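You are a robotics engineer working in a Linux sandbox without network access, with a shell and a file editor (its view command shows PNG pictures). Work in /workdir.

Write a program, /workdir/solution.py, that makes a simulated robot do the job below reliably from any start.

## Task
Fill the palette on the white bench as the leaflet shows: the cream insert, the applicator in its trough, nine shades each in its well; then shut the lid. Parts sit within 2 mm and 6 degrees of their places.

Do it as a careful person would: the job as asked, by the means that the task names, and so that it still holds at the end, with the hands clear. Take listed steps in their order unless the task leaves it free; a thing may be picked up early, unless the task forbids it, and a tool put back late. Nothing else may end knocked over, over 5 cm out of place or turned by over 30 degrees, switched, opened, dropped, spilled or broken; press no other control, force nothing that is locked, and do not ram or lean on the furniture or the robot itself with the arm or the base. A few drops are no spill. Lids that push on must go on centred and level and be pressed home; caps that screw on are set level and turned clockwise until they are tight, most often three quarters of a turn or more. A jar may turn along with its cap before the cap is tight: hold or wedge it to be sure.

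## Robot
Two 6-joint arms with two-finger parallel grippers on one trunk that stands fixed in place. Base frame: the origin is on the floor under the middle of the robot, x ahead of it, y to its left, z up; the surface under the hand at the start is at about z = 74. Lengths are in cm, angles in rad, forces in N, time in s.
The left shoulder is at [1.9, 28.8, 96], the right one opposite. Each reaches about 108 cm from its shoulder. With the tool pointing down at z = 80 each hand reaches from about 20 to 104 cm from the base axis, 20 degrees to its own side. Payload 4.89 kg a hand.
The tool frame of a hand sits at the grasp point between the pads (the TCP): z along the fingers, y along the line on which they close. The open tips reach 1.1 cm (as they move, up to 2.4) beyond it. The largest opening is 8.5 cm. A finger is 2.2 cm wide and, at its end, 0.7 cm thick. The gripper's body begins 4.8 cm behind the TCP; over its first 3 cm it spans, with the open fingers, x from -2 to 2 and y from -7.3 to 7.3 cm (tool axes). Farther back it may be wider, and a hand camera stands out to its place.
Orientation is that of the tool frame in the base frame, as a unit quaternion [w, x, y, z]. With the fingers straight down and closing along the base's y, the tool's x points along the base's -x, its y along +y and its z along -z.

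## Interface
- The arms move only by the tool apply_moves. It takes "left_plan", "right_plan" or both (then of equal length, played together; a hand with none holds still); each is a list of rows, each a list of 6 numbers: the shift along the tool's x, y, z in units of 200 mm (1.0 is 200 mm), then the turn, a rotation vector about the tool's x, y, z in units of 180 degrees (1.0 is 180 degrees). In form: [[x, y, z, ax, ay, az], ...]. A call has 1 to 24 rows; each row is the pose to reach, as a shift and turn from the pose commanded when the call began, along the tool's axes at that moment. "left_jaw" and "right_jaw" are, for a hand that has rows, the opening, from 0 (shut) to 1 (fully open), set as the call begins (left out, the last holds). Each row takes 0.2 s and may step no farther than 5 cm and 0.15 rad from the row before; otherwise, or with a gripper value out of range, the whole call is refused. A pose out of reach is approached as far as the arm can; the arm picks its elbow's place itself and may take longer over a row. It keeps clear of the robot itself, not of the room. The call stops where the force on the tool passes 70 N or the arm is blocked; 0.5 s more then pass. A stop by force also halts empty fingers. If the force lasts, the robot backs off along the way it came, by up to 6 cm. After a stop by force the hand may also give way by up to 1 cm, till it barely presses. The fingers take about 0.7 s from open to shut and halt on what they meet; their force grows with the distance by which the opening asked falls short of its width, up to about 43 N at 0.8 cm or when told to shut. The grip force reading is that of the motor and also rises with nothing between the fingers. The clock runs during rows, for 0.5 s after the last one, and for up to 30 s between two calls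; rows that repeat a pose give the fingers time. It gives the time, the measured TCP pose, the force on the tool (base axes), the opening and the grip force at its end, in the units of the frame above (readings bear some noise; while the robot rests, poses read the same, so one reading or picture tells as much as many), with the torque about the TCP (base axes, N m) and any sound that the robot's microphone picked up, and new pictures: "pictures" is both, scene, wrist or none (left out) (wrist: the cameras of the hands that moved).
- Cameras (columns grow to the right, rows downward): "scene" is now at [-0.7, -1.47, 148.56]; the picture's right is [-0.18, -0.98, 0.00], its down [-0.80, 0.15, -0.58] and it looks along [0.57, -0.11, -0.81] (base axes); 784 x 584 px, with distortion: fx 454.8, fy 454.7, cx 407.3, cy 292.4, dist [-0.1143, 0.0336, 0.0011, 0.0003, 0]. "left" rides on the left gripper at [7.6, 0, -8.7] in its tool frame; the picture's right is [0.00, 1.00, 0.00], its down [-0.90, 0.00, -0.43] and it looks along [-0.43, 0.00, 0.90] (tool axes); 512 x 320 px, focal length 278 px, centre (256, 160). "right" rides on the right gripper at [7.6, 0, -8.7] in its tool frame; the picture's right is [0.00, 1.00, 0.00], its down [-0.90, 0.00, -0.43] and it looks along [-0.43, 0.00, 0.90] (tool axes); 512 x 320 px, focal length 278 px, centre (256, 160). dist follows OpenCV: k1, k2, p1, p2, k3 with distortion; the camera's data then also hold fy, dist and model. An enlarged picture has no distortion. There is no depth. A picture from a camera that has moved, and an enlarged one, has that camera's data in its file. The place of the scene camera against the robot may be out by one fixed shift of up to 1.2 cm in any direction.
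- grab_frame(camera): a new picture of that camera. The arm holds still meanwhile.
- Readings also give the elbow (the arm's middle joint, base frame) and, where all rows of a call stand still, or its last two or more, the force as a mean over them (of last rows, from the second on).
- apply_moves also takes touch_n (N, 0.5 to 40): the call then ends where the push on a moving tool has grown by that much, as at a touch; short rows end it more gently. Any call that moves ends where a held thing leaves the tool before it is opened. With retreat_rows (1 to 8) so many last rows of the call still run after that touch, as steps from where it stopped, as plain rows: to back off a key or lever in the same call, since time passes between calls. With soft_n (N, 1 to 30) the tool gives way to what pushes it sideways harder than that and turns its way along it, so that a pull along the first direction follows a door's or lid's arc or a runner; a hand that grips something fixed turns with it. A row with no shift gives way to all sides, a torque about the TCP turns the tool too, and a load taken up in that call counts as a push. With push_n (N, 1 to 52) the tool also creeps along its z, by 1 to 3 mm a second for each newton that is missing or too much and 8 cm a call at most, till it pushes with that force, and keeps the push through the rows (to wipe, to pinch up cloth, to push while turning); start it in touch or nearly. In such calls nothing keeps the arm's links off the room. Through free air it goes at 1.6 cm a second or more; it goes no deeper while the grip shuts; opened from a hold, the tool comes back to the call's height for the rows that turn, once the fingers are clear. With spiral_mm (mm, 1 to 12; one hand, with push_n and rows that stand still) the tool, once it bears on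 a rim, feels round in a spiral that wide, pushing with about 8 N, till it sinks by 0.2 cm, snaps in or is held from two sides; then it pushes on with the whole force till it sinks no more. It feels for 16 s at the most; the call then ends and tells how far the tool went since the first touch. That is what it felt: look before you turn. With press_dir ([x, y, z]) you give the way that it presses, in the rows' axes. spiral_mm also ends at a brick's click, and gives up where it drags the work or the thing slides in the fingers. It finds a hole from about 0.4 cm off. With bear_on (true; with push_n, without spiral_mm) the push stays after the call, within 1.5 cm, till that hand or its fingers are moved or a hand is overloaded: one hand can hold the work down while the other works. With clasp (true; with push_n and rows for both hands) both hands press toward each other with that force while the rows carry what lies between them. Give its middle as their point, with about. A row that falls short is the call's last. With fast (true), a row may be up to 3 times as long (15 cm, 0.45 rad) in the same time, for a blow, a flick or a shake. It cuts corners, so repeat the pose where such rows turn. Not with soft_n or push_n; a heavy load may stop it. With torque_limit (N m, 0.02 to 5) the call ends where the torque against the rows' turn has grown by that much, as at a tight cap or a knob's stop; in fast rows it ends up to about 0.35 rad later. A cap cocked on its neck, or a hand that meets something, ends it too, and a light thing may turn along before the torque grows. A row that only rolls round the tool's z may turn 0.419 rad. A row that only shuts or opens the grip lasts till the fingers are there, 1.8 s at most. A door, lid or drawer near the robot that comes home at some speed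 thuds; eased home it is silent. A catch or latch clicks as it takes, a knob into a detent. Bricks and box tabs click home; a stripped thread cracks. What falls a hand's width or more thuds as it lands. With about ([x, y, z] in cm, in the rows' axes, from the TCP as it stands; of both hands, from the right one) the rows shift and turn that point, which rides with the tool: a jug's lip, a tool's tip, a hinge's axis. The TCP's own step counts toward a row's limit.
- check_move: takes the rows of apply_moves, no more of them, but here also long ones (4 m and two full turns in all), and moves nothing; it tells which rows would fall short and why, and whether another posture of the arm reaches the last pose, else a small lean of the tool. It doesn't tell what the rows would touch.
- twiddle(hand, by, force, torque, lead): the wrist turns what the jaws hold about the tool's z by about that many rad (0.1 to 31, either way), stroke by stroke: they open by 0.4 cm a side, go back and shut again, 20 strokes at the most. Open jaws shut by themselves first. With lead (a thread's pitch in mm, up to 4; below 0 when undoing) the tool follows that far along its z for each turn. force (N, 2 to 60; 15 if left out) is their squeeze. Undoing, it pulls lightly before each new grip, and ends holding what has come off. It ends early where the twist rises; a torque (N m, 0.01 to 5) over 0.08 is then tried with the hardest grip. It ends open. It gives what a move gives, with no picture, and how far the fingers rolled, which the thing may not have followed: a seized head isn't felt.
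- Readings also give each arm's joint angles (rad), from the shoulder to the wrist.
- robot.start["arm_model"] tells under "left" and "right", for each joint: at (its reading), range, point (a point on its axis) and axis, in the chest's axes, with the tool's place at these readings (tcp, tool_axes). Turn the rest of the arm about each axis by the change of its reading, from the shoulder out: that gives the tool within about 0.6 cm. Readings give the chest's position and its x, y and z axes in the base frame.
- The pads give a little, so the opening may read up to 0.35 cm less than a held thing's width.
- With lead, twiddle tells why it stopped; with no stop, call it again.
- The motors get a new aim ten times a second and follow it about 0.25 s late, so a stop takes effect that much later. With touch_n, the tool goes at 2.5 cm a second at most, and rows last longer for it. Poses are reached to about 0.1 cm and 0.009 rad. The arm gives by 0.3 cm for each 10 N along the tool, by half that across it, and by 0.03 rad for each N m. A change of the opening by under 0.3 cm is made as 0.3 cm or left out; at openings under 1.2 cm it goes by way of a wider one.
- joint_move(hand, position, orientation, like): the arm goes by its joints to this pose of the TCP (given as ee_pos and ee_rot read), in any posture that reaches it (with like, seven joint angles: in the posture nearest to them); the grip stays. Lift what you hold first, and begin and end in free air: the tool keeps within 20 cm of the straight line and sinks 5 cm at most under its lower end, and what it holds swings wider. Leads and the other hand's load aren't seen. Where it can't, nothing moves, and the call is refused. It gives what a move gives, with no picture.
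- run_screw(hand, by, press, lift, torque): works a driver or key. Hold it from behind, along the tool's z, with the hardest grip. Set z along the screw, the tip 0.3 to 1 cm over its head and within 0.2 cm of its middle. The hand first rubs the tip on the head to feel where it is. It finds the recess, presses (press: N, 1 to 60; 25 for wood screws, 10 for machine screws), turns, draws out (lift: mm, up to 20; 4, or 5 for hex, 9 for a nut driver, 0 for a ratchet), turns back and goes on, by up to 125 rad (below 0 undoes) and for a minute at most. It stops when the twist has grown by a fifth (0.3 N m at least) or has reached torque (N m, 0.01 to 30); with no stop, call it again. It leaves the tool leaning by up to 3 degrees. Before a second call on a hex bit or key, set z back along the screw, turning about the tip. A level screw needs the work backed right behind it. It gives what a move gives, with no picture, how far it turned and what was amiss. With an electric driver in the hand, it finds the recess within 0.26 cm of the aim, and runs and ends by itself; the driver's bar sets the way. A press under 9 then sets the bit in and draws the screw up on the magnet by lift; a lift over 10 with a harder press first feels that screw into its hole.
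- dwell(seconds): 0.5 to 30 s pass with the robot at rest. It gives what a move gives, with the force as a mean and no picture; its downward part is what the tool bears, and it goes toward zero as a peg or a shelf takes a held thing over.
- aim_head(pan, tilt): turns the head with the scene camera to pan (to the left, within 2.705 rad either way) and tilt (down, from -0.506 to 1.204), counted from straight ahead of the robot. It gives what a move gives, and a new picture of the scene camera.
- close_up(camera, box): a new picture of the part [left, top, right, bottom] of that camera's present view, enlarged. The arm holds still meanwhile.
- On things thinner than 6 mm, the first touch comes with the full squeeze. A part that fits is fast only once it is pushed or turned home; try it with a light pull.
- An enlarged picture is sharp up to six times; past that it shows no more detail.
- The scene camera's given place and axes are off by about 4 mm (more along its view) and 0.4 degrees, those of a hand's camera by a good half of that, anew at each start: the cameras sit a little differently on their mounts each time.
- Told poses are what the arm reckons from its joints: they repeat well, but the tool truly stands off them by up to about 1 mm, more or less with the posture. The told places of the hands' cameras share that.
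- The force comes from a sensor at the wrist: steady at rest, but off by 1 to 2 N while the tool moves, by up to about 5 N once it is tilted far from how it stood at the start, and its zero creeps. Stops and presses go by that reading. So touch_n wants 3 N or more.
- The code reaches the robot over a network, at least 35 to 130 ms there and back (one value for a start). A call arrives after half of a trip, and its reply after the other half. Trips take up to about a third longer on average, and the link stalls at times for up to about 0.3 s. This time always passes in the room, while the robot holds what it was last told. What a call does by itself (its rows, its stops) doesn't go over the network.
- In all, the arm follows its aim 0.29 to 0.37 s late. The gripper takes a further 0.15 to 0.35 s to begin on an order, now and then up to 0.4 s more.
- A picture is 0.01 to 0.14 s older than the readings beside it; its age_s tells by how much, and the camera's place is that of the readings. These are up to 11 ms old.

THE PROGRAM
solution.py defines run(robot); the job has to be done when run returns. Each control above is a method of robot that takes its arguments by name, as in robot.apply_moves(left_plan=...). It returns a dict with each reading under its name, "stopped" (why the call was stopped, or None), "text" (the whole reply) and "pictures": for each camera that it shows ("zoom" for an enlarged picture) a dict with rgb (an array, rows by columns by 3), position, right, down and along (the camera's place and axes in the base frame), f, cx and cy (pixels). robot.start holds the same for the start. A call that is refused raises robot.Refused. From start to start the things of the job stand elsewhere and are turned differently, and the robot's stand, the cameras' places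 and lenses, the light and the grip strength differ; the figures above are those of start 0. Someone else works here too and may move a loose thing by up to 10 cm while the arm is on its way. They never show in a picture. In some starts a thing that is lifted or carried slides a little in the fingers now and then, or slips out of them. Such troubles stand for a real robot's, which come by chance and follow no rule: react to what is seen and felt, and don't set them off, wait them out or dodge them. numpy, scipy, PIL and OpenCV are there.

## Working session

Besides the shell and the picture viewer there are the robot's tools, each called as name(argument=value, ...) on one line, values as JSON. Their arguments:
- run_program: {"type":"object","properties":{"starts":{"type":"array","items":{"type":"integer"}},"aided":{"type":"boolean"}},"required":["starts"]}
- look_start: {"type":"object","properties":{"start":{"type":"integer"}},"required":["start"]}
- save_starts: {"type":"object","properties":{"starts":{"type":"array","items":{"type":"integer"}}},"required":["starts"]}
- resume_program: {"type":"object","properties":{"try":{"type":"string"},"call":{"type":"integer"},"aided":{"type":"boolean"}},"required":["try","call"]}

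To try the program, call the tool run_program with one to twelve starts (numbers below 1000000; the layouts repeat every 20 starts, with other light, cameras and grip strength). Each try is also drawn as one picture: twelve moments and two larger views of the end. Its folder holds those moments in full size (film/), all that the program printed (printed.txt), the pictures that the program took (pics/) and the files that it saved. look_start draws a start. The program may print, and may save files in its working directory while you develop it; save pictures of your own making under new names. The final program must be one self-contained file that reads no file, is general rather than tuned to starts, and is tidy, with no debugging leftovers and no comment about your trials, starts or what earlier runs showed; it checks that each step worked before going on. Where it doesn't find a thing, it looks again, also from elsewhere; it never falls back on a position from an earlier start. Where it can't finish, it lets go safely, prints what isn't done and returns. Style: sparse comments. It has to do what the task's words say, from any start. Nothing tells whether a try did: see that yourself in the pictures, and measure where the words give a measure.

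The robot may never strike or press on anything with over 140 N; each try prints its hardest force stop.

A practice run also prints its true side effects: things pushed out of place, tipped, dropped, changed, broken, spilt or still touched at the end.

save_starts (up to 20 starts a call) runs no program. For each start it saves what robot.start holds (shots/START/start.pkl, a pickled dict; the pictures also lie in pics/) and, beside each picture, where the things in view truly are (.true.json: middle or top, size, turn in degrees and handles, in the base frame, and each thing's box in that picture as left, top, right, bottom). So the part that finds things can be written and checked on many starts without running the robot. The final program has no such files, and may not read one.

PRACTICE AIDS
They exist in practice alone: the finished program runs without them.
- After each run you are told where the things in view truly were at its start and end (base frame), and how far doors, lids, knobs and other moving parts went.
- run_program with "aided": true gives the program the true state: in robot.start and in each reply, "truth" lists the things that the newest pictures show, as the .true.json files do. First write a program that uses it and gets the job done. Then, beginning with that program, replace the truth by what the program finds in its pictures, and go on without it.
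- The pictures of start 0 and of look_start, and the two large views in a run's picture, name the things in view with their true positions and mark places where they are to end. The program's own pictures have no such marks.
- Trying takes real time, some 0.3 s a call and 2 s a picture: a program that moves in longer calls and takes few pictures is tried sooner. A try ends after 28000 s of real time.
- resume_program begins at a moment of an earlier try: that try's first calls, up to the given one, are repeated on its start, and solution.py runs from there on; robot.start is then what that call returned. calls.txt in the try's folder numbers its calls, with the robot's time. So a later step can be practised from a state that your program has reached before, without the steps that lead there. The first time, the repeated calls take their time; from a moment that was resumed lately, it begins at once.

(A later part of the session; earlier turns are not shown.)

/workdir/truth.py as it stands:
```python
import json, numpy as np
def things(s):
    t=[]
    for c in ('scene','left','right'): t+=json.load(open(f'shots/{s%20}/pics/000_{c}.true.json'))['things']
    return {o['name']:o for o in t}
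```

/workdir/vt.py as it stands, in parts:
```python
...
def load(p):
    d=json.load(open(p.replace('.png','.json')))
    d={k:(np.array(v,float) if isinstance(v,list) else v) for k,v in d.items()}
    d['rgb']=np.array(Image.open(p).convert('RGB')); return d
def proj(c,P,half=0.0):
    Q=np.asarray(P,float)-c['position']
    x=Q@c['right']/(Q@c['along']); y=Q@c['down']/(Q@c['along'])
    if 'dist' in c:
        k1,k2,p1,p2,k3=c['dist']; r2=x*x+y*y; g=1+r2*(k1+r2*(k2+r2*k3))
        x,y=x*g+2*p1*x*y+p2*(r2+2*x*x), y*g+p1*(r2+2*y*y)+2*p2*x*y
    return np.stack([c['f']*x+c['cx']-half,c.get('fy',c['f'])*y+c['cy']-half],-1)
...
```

View /workdir/pics/m.png

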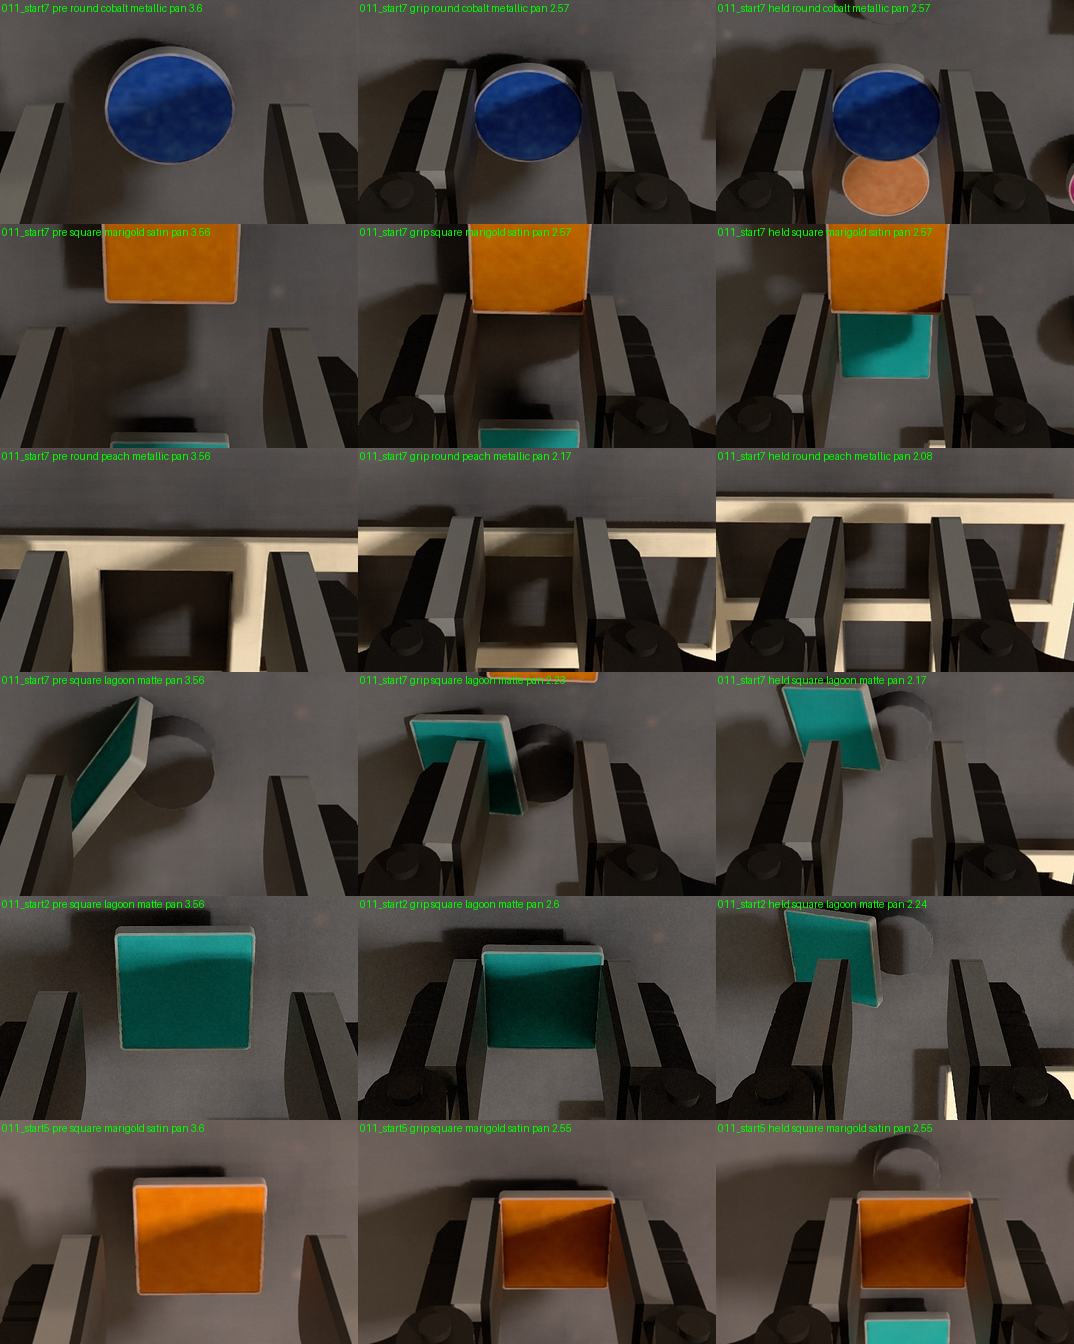

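```bash
cd /workdir && cat > col.py <<'E'
import numpy as np, pickle, cv2, json, glob
from vt import load, proj
from truth import things
names=['ivory','lemon','pink','marigold','lilac','lagoon','fern','peach','coral','berry','cocoa','cobalt']
def white(rgb):
    p=rgb[::3,::3].reshape(-1,3).astype(float); p=p[(p.max(1)<250)&(p.min(1)>60)]
    c=np.log(p)-np.log(p).mean(1,keepdims=True); w=p.min(1)**2
    m=np.average(c,0,w)
    for s in (.2,.1,.05,.05): m=np.average(c,0,w*np.exp(-((c-m)**2).sum(1)/2/s**2))
    return m
D={n:[] for n in names+['insert','rim','trough','tray','handle']}
def samp(c,P):
    q=proj(c,P,.5).astype(np.float32); h,w=c['rgb'].shape[:2]
    if (q<2).any() or (q[:,0]>w-3).any() or (q[:,1]>h-3).any(): return None
    return np.median(cv2.remap(c['rgb'],q[None,:,0],q[None,:,1],cv2.INTER_LINEAR)[0].astype(float),0)
g=np.array([[a,b,0] for a in(-.4,0,.4) for b in (-.4,0,.4)])
for s in (2,5,6,7,10,15):
    log,TR=pickle.load(open(f'runs/010_start{s}/log.pkl','rb'))
    W={}
    for l in log:
        c={k:(np.array(v,float) if isinstance(v,list) else v) for k,v in l['pic'].items()}
        if l['tag'] in('scene','tray','palhigh','cal'): print(s,l['cam'],l['tag'],white(c['rgb']).round(2),end=' | ') if s in (2,15) else 0
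        if l['tag'] in('tray',): W[l['cam']]=white(c['rgb'])
        if l['cam'] not in W or not l['tag'].startswith(('tray','look','pre','palhigh')): continue
        for n in names:
            o=[v for k,v in TR.items() if n in k]
            if not o or (l['tag'][:3] in('loo','pre') and n not in l['tag']): continue
            if l['tag']=='palhigh': continue
            v=samp(c,np.array([*o[0]['centre'][:2],75.65])+g)
            if v is not None and (l['tag']!='tray' or (o[0]['centre'][1]>0)==(l['cam']=='left')): D[n].append(np.r_[v/np.exp(W[l['cam']]),v.max()])
print()
for n in names:
    a=np.array(D[n]); ch=a[:,:3]/a[:,:3].sum(1,keepdims=True)
    print(n,len(a),np.median(ch,0).round(3),'min',ch.min(0).round(2),'max',ch.max(0).round(2),'peak',a[:,3].min(),a[:,3].max())
E
python3 col.py
cat > lay.py <<'E'
import numpy as np
from truth import things
def Rz(a): return np.array([[np.cos(a),-np.sin(a),0],[np.sin(a),np.cos(a),0],[0,0,1]])
def lidpts(c,yaw):
    u,t=np.meshgrid(np.linspace(-6.2,6.2,25),np.linspace(0,14.5,20)); a=np.radians(40)
    return c+np.stack([u,7.2+t*np.cos(a),t*np.sin(a)],-1).reshape(-1,3)@Rz(yaw).T
def gap(L,tip,yaw,w):
    q=(L-tip)@Rz(yaw); h=q[:,2]
    xh=np.interp(h,[0,3,4.5,10,11.5],[1.2,1.3,2,2,4]); yh=np.minimum(w/2+np.interp(h,[0,3,4.5,9],[.8,1.3,3.3,5]),7.3)
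    d=np.max([abs(q[:,0])-xh,abs(q[:,1])-yh,-h],0)
    e=np.max([abs(q[:,0]+5)-4.5,abs(q[:,1])-4.5,9.3-h],0)
    return min(d.min(),e.min())
for s in range(20):
    T=things(s); p=T['papaya palette']; c=np.array([*p['centre'][:2],75.2]); py=np.radians(p['yaw']); V=Rz(py)[:,1]
    need={}
    for n,o in T.items():
        if not('pan' in n or 'inse' in n or 'appl' in n) or any(k in n for k in('lagoon','fern','cobalt')): continue
        y0=np.radians(o['yaw']); y0=(y0+np.pi/4)%(np.pi/2)-np.pi/4
        ys=np.radians(np.arange(-120,121,15)) if 'round' in n else y0+np.pi/2*np.array([0,1,-1]) if 'pan' in n else [y0] if 'inse' in n else [y0+np.pi/2,y0-np.pi/2]
        for d in np.arange(0,12,.5):
            L=lidpts(c-V*d,py)
            if max(min(gap(L,np.array([*o['centre'][:2],z]),y,4.8 if 'inse' in n else 3.6) for z in (75.05,77,79,81,83)) for y in ys)>.5: break
        if d: need[n.split()[1]]=d
    free=[]
    for t in ('left eyeshadow tray','right eyeshadow tray'):
        if t not in T: free.append(None); continue
        o=T[t]
        for d in np.arange(0,15,.5):
            P=c-V*d+np.array([[a,-7.25,0] for a in np.linspace(-6.2,6.2,9)]+[[b,a,0] for a in np.linspace(-7,7,9) for b in(-6.2,6.2)])@Rz(py).T
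            q=(P-o['centre'])@Rz(np.radians(o['yaw']))
            if (abs(q[:,:2]).max(1)<14).any(): break
        free.append(float(d))
    print(s,c[:2],p['yaw'],'tip',(c+V*18.35)[:2].round(0),need,'free',free)
E
python3 lay.py
```

```text
2 scene scene [ 0.08  0.02 -0.1 ] | 2 scene scene [ 0.07  0.01 -0.08] | 2 scene scene [ 0.08  0.01 -0.1 ] | 2 scene scene [ 0.09  0.02 -0.11] | 2 right tray [ 0.07  0.02 -0.09] | 2 right palhigh [ 0.07  0.02 -0.09] | 2 right cal [ 0.08  0.02 -0.09] | 2 right cal [ 0.07  0.02 -0.09] | 2 right cal [ 0.07  0.02 -0.09] | 2 left tray [ 0.07  0.01 -0.08] | 2 left palhigh [ 0.08  0.01 -0.09] | 2 left cal [ 0.08  0.01 -0.09] | 2 left cal [ 0.08  0.01 -0.09] | 2 left cal [ 0.08  0.01 -0.09] | 15 scene scene [ 0.17 -0.02 -0.15] | 15 scene scene [ 0.15 -0.02 -0.14] | 15 scene scene [ 0.16 -0.02 -0.14] | 15 scene scene [ 0.17 -0.02 -0.16] | 15 right tray [ 0.11  0.   -0.11] | 15 right palhigh [ 0.11  0.   -0.11] | 15 right cal [ 0.12  0.   -0.12] | 15 right cal [ 0.11 -0.   -0.11] | 15 right cal [ 0.11  0.   -0.11] | 15 left tray [ 0.11 -0.01 -0.1 ] | 15 left palhigh [ 0.11 -0.01 -0.11] | 15 left cal [ 0.12 -0.01 -0.11] | 15 left cal [ 0.12 -0.01 -0.11] | 15 left cal [ 0.13 -0.01 -0.12] | 
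ivory 18 [0.372 0.338 0.29 ] min [0.33 0.33 0.27] max [0.39 0.35 0.32] peak 93.0 255.0
lemon 6 [0.45  0.419 0.13 ] min [0.45 0.42 0.13] max [0.46 0.42 0.13] peak 155.0 186.0
pink 6 [0.471 0.253 0.276] min [0.45 0.25 0.25] max [0.5  0.26 0.29] peak 99.0 169.0
marigold 12 [0.638 0.354 0.008] min [0.63 0.35 0.  ] max [0.64 0.36 0.01] peak 166.0 207.0
lilac 18 [0.33  0.262 0.409] min [0.32 0.22 0.39] max [0.37 0.27 0.42] peak 51.0 195.0
lagoon 6 [0.065 0.453 0.482] min [0.05 0.45 0.47] max [0.08 0.46 0.49] peak 121.0 145.0
fern 6 [0.254 0.545 0.201] min [0.25 0.54 0.18] max [0.26 0.56 0.21] peak 96.0 134.0
peach 12 [0.487 0.317 0.196] min [0.48 0.31 0.19] max [0.5  0.32 0.2 ] peak 137.0 179.0
coral 18 [0.846 0.115 0.039] min [0.62 0.06 0.02] max [0.91 0.21 0.17] peak 92.0 255.0
berry 6 [0.521 0.112 0.368] min [0.51 0.1  0.36] max [0.53 0.13 0.37] peak 129.0 152.0
cocoa 6 [0.689 0.229 0.086] min [0.57 0.21 0.07] max [0.72 0.29 0.14] peak 47.0 87.0
cobalt 6 [0.092 0.267 0.64 ] min [0.09 0.27 0.63] max [0.1  0.27 0.64] peak 108.0 123.0
0 [48.  -8.3] -127.0 tip [ 63. -19.] {} free [14.5, 14.5]
1 [42.5 -9. ] -174.0 tip [ 44. -27.] {'lemon': np.float64(2.0), 'berry': np.float64(2.5)} free [None, 14.5]
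2 [70.  -5.7] -154.0 tip [ 78. -22.] {'well': np.float64(1.0)} free [None, 14.5]
3 [50.3 -0.7] -12.0 tip [54. 17.] {'pink': np.float64(1.0), 'cocoa': np.float64(1.0)} free [14.5, None]
4 [47.7 -8.7] -90.0 tip [66. -9.] {} free [14.5, None]
5 [ 65.7 -13. ] 71.0 tip [48. -7.] {} free [14.5, None]
6 [50.5 -3.1] -86.0 tip [69. -2.] {} free [14.5, 14.5]
7 [ 58.  -12.7] 60.0 tip [42. -4.] {} free [None, 14.5]
8 [67.5  3.2] -116.0 tip [84. -5.] {} free [14.0, None]
9 [ 52.7 -10.1] -13.0 tip [57.  8.] {'pink': np.float64(3.0)} free [None, 3.0]
10 [59.5  4.8] 111.0 tip [42. -2.] {} free [14.5, 14.5]
11 [ 67.8 -15.3] 143.0 tip [ 57. -30.] {} free [None, None]
12 [46.1 -6.2] 85.0 tip [28. -5.] {} free [None, 14.5]
13 [44.2  3.3] 17.0 tip [39. 21.] {} free [14.5, 7.5]
14 [ 38.5 -11.6] -160.0 tip [ 45. -29.] {'lemon': np.float64(1.5), 'berry': np.float64(0.5)} free [7.0, None]
15 [56.7 -2.5] -62.0 tip [73.  6.] {} free [14.5, None]
16 [52.6  2.5] -166.0 tip [ 57. -15.] {} free [8.5, 14.5]
17 [63.6  1. ] -173.0 tip [ 66. -17.] {} free [4.5, 14.5]
18 [ 63.8 -13.1] -46.0 tip [77. -0.] {} free [14.5, None]
19 [48.6 -9.8] 8.0 tip [46.  8.] {} free [None, 5.5]
```

```bash
cd /workdir && for r in 007_start1 008_start1 009_start0; do echo "== $r"; sed -n '/^def run/,$p' runs/$r/solution.py; cut -c1-170 runs/$r/printed.txt | tail -32; done
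```

```text
== 007_start1
def run(robot):
    L=Arm(robot,'left'); R=Arm(robot,'right')
    L.go([50,45,105])
    T={o['name']:o for o in robot.start['truth']}
    piv=np.array(T['papaya palette lid']['pivot']); ax=np.array(T['papaya palette lid']['axis']); Z=np.array([0,0,1.]); V=np.cross(ax,Z); V/=np.linalg.norm(V)
    Rp=Rdown(np.arctan2(V[1],V[0])+np.pi/2)
    def at(deg,gap=0.,r=14.5):
        a=np.radians(deg); return piv-V*r*np.cos(a)+Z*r*np.sin(a)+V*(1.0+gap)+Z*(2.4-1.8)
    R.go(at(140,1.5)+Z*12,Rp,jaw=0)
    R.go(at(140,1.5),pictures='wrist'); say(R,'behind')
    for d in range(140,109,-5):
        R.go(at(d),step=1); say(R,d)
    lid(R); R.go(at(110,3)); robot.dwell(seconds=3); lid(R)
    for d in range(110,59,-10):
        R.go(at(d),step=1); say(R,d)
    lid(R); R.go(at(60,3)); robot.dwell(seconds=3); lid(R)
    def top(deg,r=12.5):
        a=np.radians(deg); return piv-V*r*np.cos(a)+Z*r*np.sin(a)+(V*np.sin(a)*.7+Z*np.cos(a)*0)+ (V*np.sin(a)+Z*np.cos(a))*.4+Z*2.4
    for d in (60,50,40,30,20):
        R.go(top(d),step=1); say(R,d)
    lid(R); R.go(top(20)+Z*2); robot.dwell(seconds=3); lid(R)
    for d in (15,10,5):
        R.go(top(d),step=1); say(R,d)
    lid(R)
    R.go(top(0)-Z*.8,step=.1,touch_n=4); say(R,'touch'); lid(R)
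    R.go(R.p-Z*.4,step=.1,hold=2); say(R,'press'); lid(R)
    R.go(R.p+Z*10,jaw=1,pictures='wrist'); lid(R)
135 [44.41, -27.45, 86.04] [0.5, -0.4, 0.3] w 0.0 26.3  []
130 [44.31, -26.49, 86.94] [0.5, 0.0, 1.0] w 0.0 26.4  []
125 [44.26, -25.55, 87.7] [-0.2, -0.2, 0.3] w 0.0 26.6  []
120 [44.05, -24.46, 88.38] [-0.3, 0.0, 0.9] w 0.0 27.0  []
115 [43.99, -23.35, 88.96] [0.2, -0.2, 0.0] w 0.0 26.9  []
110 [43.83, -22.18, 89.4] [0.2, -0.4, 0.6] w 0.0 26.4  []
    [('papaya palette', [42.5, -8.9, 74.6], None, -174.0), ('papaya palette lid', [43.5, -18.5, 82.0], 108.0, None)]
    [('papaya palette', [42.5, -8.9, 74.6], None, -174.0), ('papaya palette lid', [43.8, -21.7, 79.7], 140.0, None)]
110 [43.85, -22.17, 89.4] [0.6, -1.0, 0.5] w 0.0 26.8  []
100 [43.67, -19.76, 90.04] [0.3, -0.6, 0.5] w 0.0 26.8  []
90 [43.34, -17.28, 90.27] [-1.0, -0.3, 0.6] w 0.0 26.6  []
80 [43.14, -14.74, 90.07] [-0.3, -0.2, 1.0] w 0.0 26.2  []
70 [42.86, -12.32, 89.39] [0.1, -0.8, 0.8] w 0.0 26.2  []
60 [42.64, -10.01, 88.37] [0.2, -0.2, 0.8] w 0.0 26.3  []
    [('papaya palette', [42.5, -8.9, 74.6], None, -174.0), ('papaya palette lid', [43.8, -21.7, 79.7], 140.0, None)]
    [('papaya palette', [42.5, -8.9, 74.6], None, -174.0), ('papaya palette lid', [43.8, -21.7, 79.7], 140.0, None)]
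60 [42.77, -10.97, 88.61] [-0.4, -0.3, -0.1] w 0.0 26.9  []
50 [42.6, -9.1, 87.45] [0.2, -0.4, 1.3] w 0.0 27.1  []
40 [42.39, -7.43, 85.99] [0.4, -0.1, 1.7] w 0.0 26.6  []
30 [42.23, -6.04, 84.17] [-0.1, -0.4, 1.2] w 0.0 26.4  []
20 [42.15, -4.92, 82.3] [1.0, -0.2, 0.5] w 0.0 27.2  []
    [('papaya palette', [42.5, -8.9, 74.6], None, -174.0), ('papaya palette lid', [43.8, -21.7, 79.7], 140.0, None)]
    [('papaya palette', [42.5, -8.9, 74.6], None, -174.0), ('papaya palette lid', [43.8, -21.7, 79.7], 140.0, None)]
15 [42.11, -4.55, 81.23] [-0.2, 0.3, 0.9] w 0.0 26.8  []
10 [42.1, -4.21, 80.18] [-0.3, 0.6, 0.5] w 0.0 26.8  []
5 [42.05, -3.97, 79.07] [0.2, 0.7, 1.2] w 0.0 27.0  []
    [('papaya palette', [42.5, -8.9, 74.6], None, -174.0), ('papaya palette lid', [43.8, -21.7, 79.7], 140.0, None)]
touch [42.03, -3.87, 77.59] [0.2, 0.0, 0.7] w 0.0 27.3 stopped in row 19 (right hand): the force on the tool changed by as mu []
    [('papaya palette', [42.5, -8.9, 74.6], None, -174.0), ('papaya palette lid', [43.8, -21.7, 79.7], 140.0, None)]
press [42.05, -3.8, 77.57] [-2.8, -2.2, 11.3] w 0.0 26.9  []
    [('papaya palette', [42.5, -8.9, 74.6], None, -174.0), ('papaya palette lid', [43.8, -21.7, 79.7], 140.0, None)]
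    [('papaya palette', [42.5, -8.9, 74.6], None, -174.0), ('papaya palette lid', [43.8, -21.7, 79.7], 140.0, None)]
== 008_start1
def run(robot):
    L=Arm(robot,'left'); R=Arm(robot,'right')
    L.go([50,45,105])
    T={o['name']:o for o in robot.start['truth']}
    fall=T['papaya palette']['yaw']>-100
    piv=np.array(T['papaya palette lid']['pivot']); ax=np.array(T['papaya palette lid']['axis']); Z=np.array([0,0,1.]); V=np.cross(ax,Z); V/=np.linalg.norm(V)
    yaw=np.arctan2(V[1],V[0])
    if not fall:
        c=piv-V*12.9
        R.go(c+Z*25,Rdown(yaw),jaw=.8); R.go(c+Z*2.5); r=R.go(c+Z*1,step=.1,touch_n=3); say(R,'touch')
        R.go(R.p-Z*.2,hold=1); say(R,'press')
        R.go(R.p-V*4,step=.4,hold=1); say(R,'drag'); R.go(R.p+Z*25); T=lid(R,'dragged'); piv=piv-V*4
    Rp=Rdown(yaw+np.pi/2 if yaw<0 else yaw-np.pi/2); w=5.0
    def tipat(deg): a=np.radians(deg); return piv-V*14.5*np.cos(a)+Z*14.5*np.sin(a)
    def at(deg,side,depth): return tipat(deg)-V*side*(w/2-.2)+Z*(2.1-depth)
    R.go(at(140,.6,1.6)+Z*10,Rp,jaw=w/8.5)
    R.go(at(140,.6,1.6),pictures='wrist'); say(R,'behind')
    for d in (140,130,120,110,100,90,85,80):
        r=R.go(at(d,1,1.6),step=1); 
        if odd(r): print(d,odd(r))
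    lid(R,'80')
    if fall:
        r=R.go(R.p+Z*4,hold=4); print(odd(r)); lid(R); r=robot.dwell(seconds=3); print(odd(r)); lid(R)
    else:
        for d in (60,50,40,30,20,15,10,6):
            r=R.go(at(d,-1,min(1.6,w*np.tan(np.radians(d))-.3)),step=.7); print(d,r['right_contact_force'],odd(r)); lid(R)
        r=R.go(R.p-V*1.5,step=.2); print(odd(r)); lid(R)
    c=piv-V*13.6
    R.go(R.p+Z*4); R.go(c+Z*5,Rdown(yaw),jaw=.5,pictures='wrist'); r=R.go(c+Z*1.8,step=.15,touch_n=3); say(R,'touch'); print(odd(r)); lid(R)
    for k in range(3):
        r=R.go(R.p-Z*.25,step=.1,hold=1); say(R,'press'); print(odd(r))
    R.go(R.p+Z*10,jaw=1,pictures='wrist'); lid(R)
drag [41.61, 0.51, 76.85] [0.9, -2.9, 5.5] w 6.84 1.6  []
    dragged [([42.1, -5.1, 74.6], None, -174.0), ([43.5, -17.9, 79.7], 140.0, None)]
behind [43.83, -21.95, 85.02] [0.0, -1.0, 1.0] w 5.04 0.1  []
    80 [([42.1, -4.9, 74.6], None, -174.0), ([42.7, -10.9, 82.3], 78.7, None)]
60 [-0.5, 0.1, 0.3] []
     [([42.1, -4.9, 74.6], None, -174.0), ([42.5, -9.2, 81.8], 64.1, None)]
50 [0.4, -0.2, 1.5] []
     [([42.1, -4.9, 74.6], None, -174.0), ([42.4, -7.6, 80.8], 49.3, None)]
40 [-0.5, 0.1, 0.9] []
     [([42.1, -5.0, 74.6], None, -174.0), ([42.3, -6.7, 79.9], 38.6, None)]
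30 [-0.4, 0.3, 0.6] []
     [([42.1, -5.1, 74.6], None, -174.0), ([42.2, -6.0, 78.7], 27.7, None)]
20 [-0.4, 0.3, 0.2] []
     [([42.1, -5.1, 74.6], None, -174.0), ([42.2, -5.5, 77.4], 15.8, None)]
15 [0.1, -0.2, 0.7] ['heard: click']
     [([42.1, -5.1, 74.6], None, -174.0), ([42.1, -5.1, 75.4], -0.0, None)]
10 [-0.2, 0.2, 0.9] []
     [([42.1, -5.1, 74.6], None, -174.0), ([42.1, -5.1, 75.4], -0.0, None)]
6 [-0.6, 0.3, 1.7] []
     [([42.1, -5.1, 74.6], None, -174.0), ([42.1, -5.1, 75.4], -0.0, None)]
[]
     [([42.1, -5.1, 74.6], None, -174.0), ([42.1, -5.1, 75.4], -0.0, None)]
touch [41.58, 1.24, 77.79] [0.7, 0.1, 1.6] w 4.25 0.5 stopped in row 19 (right hand): the force on the tool changed by as mu []
[]
     [([42.1, -5.1, 74.6], None, -174.0), ([42.1, -5.1, 75.4], -0.0, None)]
press [41.58, 1.24, 77.77] [0.0, -0.7, 6.1] w 4.25 0.9  []
[]
press [41.57, 1.24, 77.75] [0.4, -2.9, 13.3] w 4.28 1.7  []
[]
press [41.61, 1.25, 77.72] [-0.1, -3.4, 18.6] w 4.32 2.8  []
[]
     [([42.1, -5.1, 74.6], None, -174.0), ([42.1, -5.1, 75.4], -0.0, None)]
== 009_start0
def run(robot):
    L=Arm(robot,'left'); R=Arm(robot,'right')
    L.go([50,45,105])
    rng=np.random.default_rng(0); D=Rdown(0.3)
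    err=lambda r,t:(np.array(r['right_ee_pos'])-t)
    def f(e): return '(%5.2f %5.2f %5.2f)'%tuple(e)
    for mode in ('plain','hold','integ','wiggle','touch'):
        print(mode)
        for k in range(5):
            t=np.array([48,-8.3,80])+rng.uniform(-3,3,3)*[1,1,0]
            R.go(t+[.3,.2,5.5],D); r=R.go(t,hold=4 if mode=='hold' else 0,**({'touch_n':5} if mode=='touch' else {})); out=[f(err(r,t))]
            for i in range(4):
                e=err(r,t)
                if mode in('plain',): r=robot.dwell(seconds=1.5)
                elif mode=='hold': r=R.go(t,hold=6)
                elif mode in('integ','touch'): r=R.go(R.p-e*.7,hold=1)
                else:
                    c=R.p-e*.7; d=R.R.T@(c-R.p)/20; rows=[list(d+o/20)+[0,0,0] for o in np.array([[.15,.15,-.1],[-.1,-.1,0],[.05,.05,0],[0,0,0],[0,0,0]])]
                    r=robot.apply_moves(right_plan=rows); R.p=c
                out.append(f(err(r,t)))
            print(' '.join(out))
plain
(-0.00  0.00  0.05) (-0.02 -0.01  0.04) (-0.02 -0.01  0.04) (-0.02 -0.01  0.04) (-0.02 -0.01  0.04)
(-0.05 -0.04  0.02) (-0.04 -0.03  0.01) (-0.04 -0.03  0.01) (-0.04 -0.03  0.01) (-0.04 -0.03  0.01)
( 0.00 -0.02  0.05) ( 0.00 -0.01  0.06) ( 0.00 -0.01  0.06) ( 0.00 -0.01  0.06) ( 0.00 -0.01  0.06)
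(-0.03 -0.01  0.05) (-0.02 -0.05 -0.01) (-0.02 -0.05 -0.01) (-0.02 -0.05 -0.01) (-0.02 -0.05 -0.01)
(-0.08 -0.01  0.04) (-0.08 -0.03  0.02) (-0.08 -0.03  0.02) (-0.08 -0.03  0.02) (-0.08 -0.03  0.02)
hold
(-0.07  0.00 -0.02) (-0.07  0.00 -0.01) (-0.07  0.00 -0.01) (-0.07  0.00 -0.01) (-0.07  0.00 -0.01)
(-0.06 -0.02  0.03) (-0.06 -0.02  0.03) (-0.06 -0.02  0.04) (-0.06 -0.02  0.03) (-0.06 -0.02  0.04)
(-0.04 -0.01  0.02) (-0.04 -0.01  0.02) (-0.04 -0.01  0.02) (-0.04 -0.01  0.02) (-0.04 -0.01  0.02)
(-0.04 -0.03  0.04) (-0.04 -0.03  0.04) (-0.04 -0.03  0.04) (-0.04 -0.03  0.04) (-0.04 -0.03  0.04)
(-0.11 -0.02  0.02) (-0.11 -0.02  0.02) (-0.11 -0.02  0.02) (-0.11 -0.02  0.02) (-0.11 -0.02  0.02)
integ
(-0.03  0.01 -0.02) (-0.03  0.02  0.00) (-0.03  0.02 -0.01) (-0.03  0.02 -0.01) ( 0.05 -0.01 -0.01)
(-0.05 -0.01  0.03) (-0.04 -0.00  0.04) (-0.03 -0.00 -0.06) ( 0.03 -0.02  0.01) ( 0.03 -0.02  0.00)
(-0.09 -0.02 -0.01) ( 0.02  0.04 -0.01) (-0.02 -0.07  0.01) ( 0.00  0.05  0.00) ( 0.00  0.04  0.00)
(-0.07  0.02  0.04) (-0.09  0.01 -0.01) ( 0.04 -0.02  0.00) ( 0.03 -0.02  0.01) ( 0.03 -0.02  0.00)
(-0.04  0.00  0.01) (-0.07  0.00  0.02) ( 0.01 -0.03  0.02) ( 0.00 -0.03  0.02) ( 0.00 -0.03  0.02)
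wiggle
(-0.10 -0.00  0.00) (-0.02 -0.00  0.03) (-0.01  0.02  0.03) ( 0.02 -0.01 -0.05) (-0.00 -0.00  0.05)
(-0.08 -0.01  0.02) (-0.03  0.00 -0.02) (-0.03  0.01  0.00) ( 0.03  0.02  0.03) ( 0.03  0.01  0.02)
(-0.11  0.02  0.00) (-0.01  0.00  0.00) (-0.05  0.01  0.04) (-0.02 -0.01  0.02) ( 0.02  0.00  0.03)
(-0.12  0.01  0.02) (-0.02 -0.00  0.03) ( 0.01 -0.00  0.04) (-0.01 -0.00 -0.07) ( 0.00 -0.00  0.03)
(-0.10 -0.01  0.04) (-0.05  0.02  0.04) (-0.03  0.02 -0.08) ( 0.01  0.02 -0.06) ( 0.00  0.01  0.06)
touch
(-0.11 -0.02  0.05) ( 0.00  0.04 -0.04) ( 0.01  0.03 -0.03) ( 0.00 -0.04  0.05) (-0.01 -0.04  0.04)
(-0.06  0.04  0.06) (-0.05  0.04 -0.05) ( 0.02 -0.06  0.03) ( 0.01 -0.06  0.02) ( 0.04  0.03  0.03)
(-0.10  0.04  0.03) ( 0.01 -0.00  0.03) ( 0.01 -0.00  0.03) ( 0.00 -0.01 -0.07) (-0.06  0.02 -0.01)
(-0.11 -0.01  0.02) (-0.03 -0.03  0.02) (-0.03 -0.03  0.03) (-0.01  0.08  0.02) (-0.01  0.08  0.02)
(-0.13  0.00  0.02) (-0.02 -0.03  0.02) (-0.03 -0.02  0.02) ( 0.08  0.07  0.03) (-0.04 -0.01  0.02)
```

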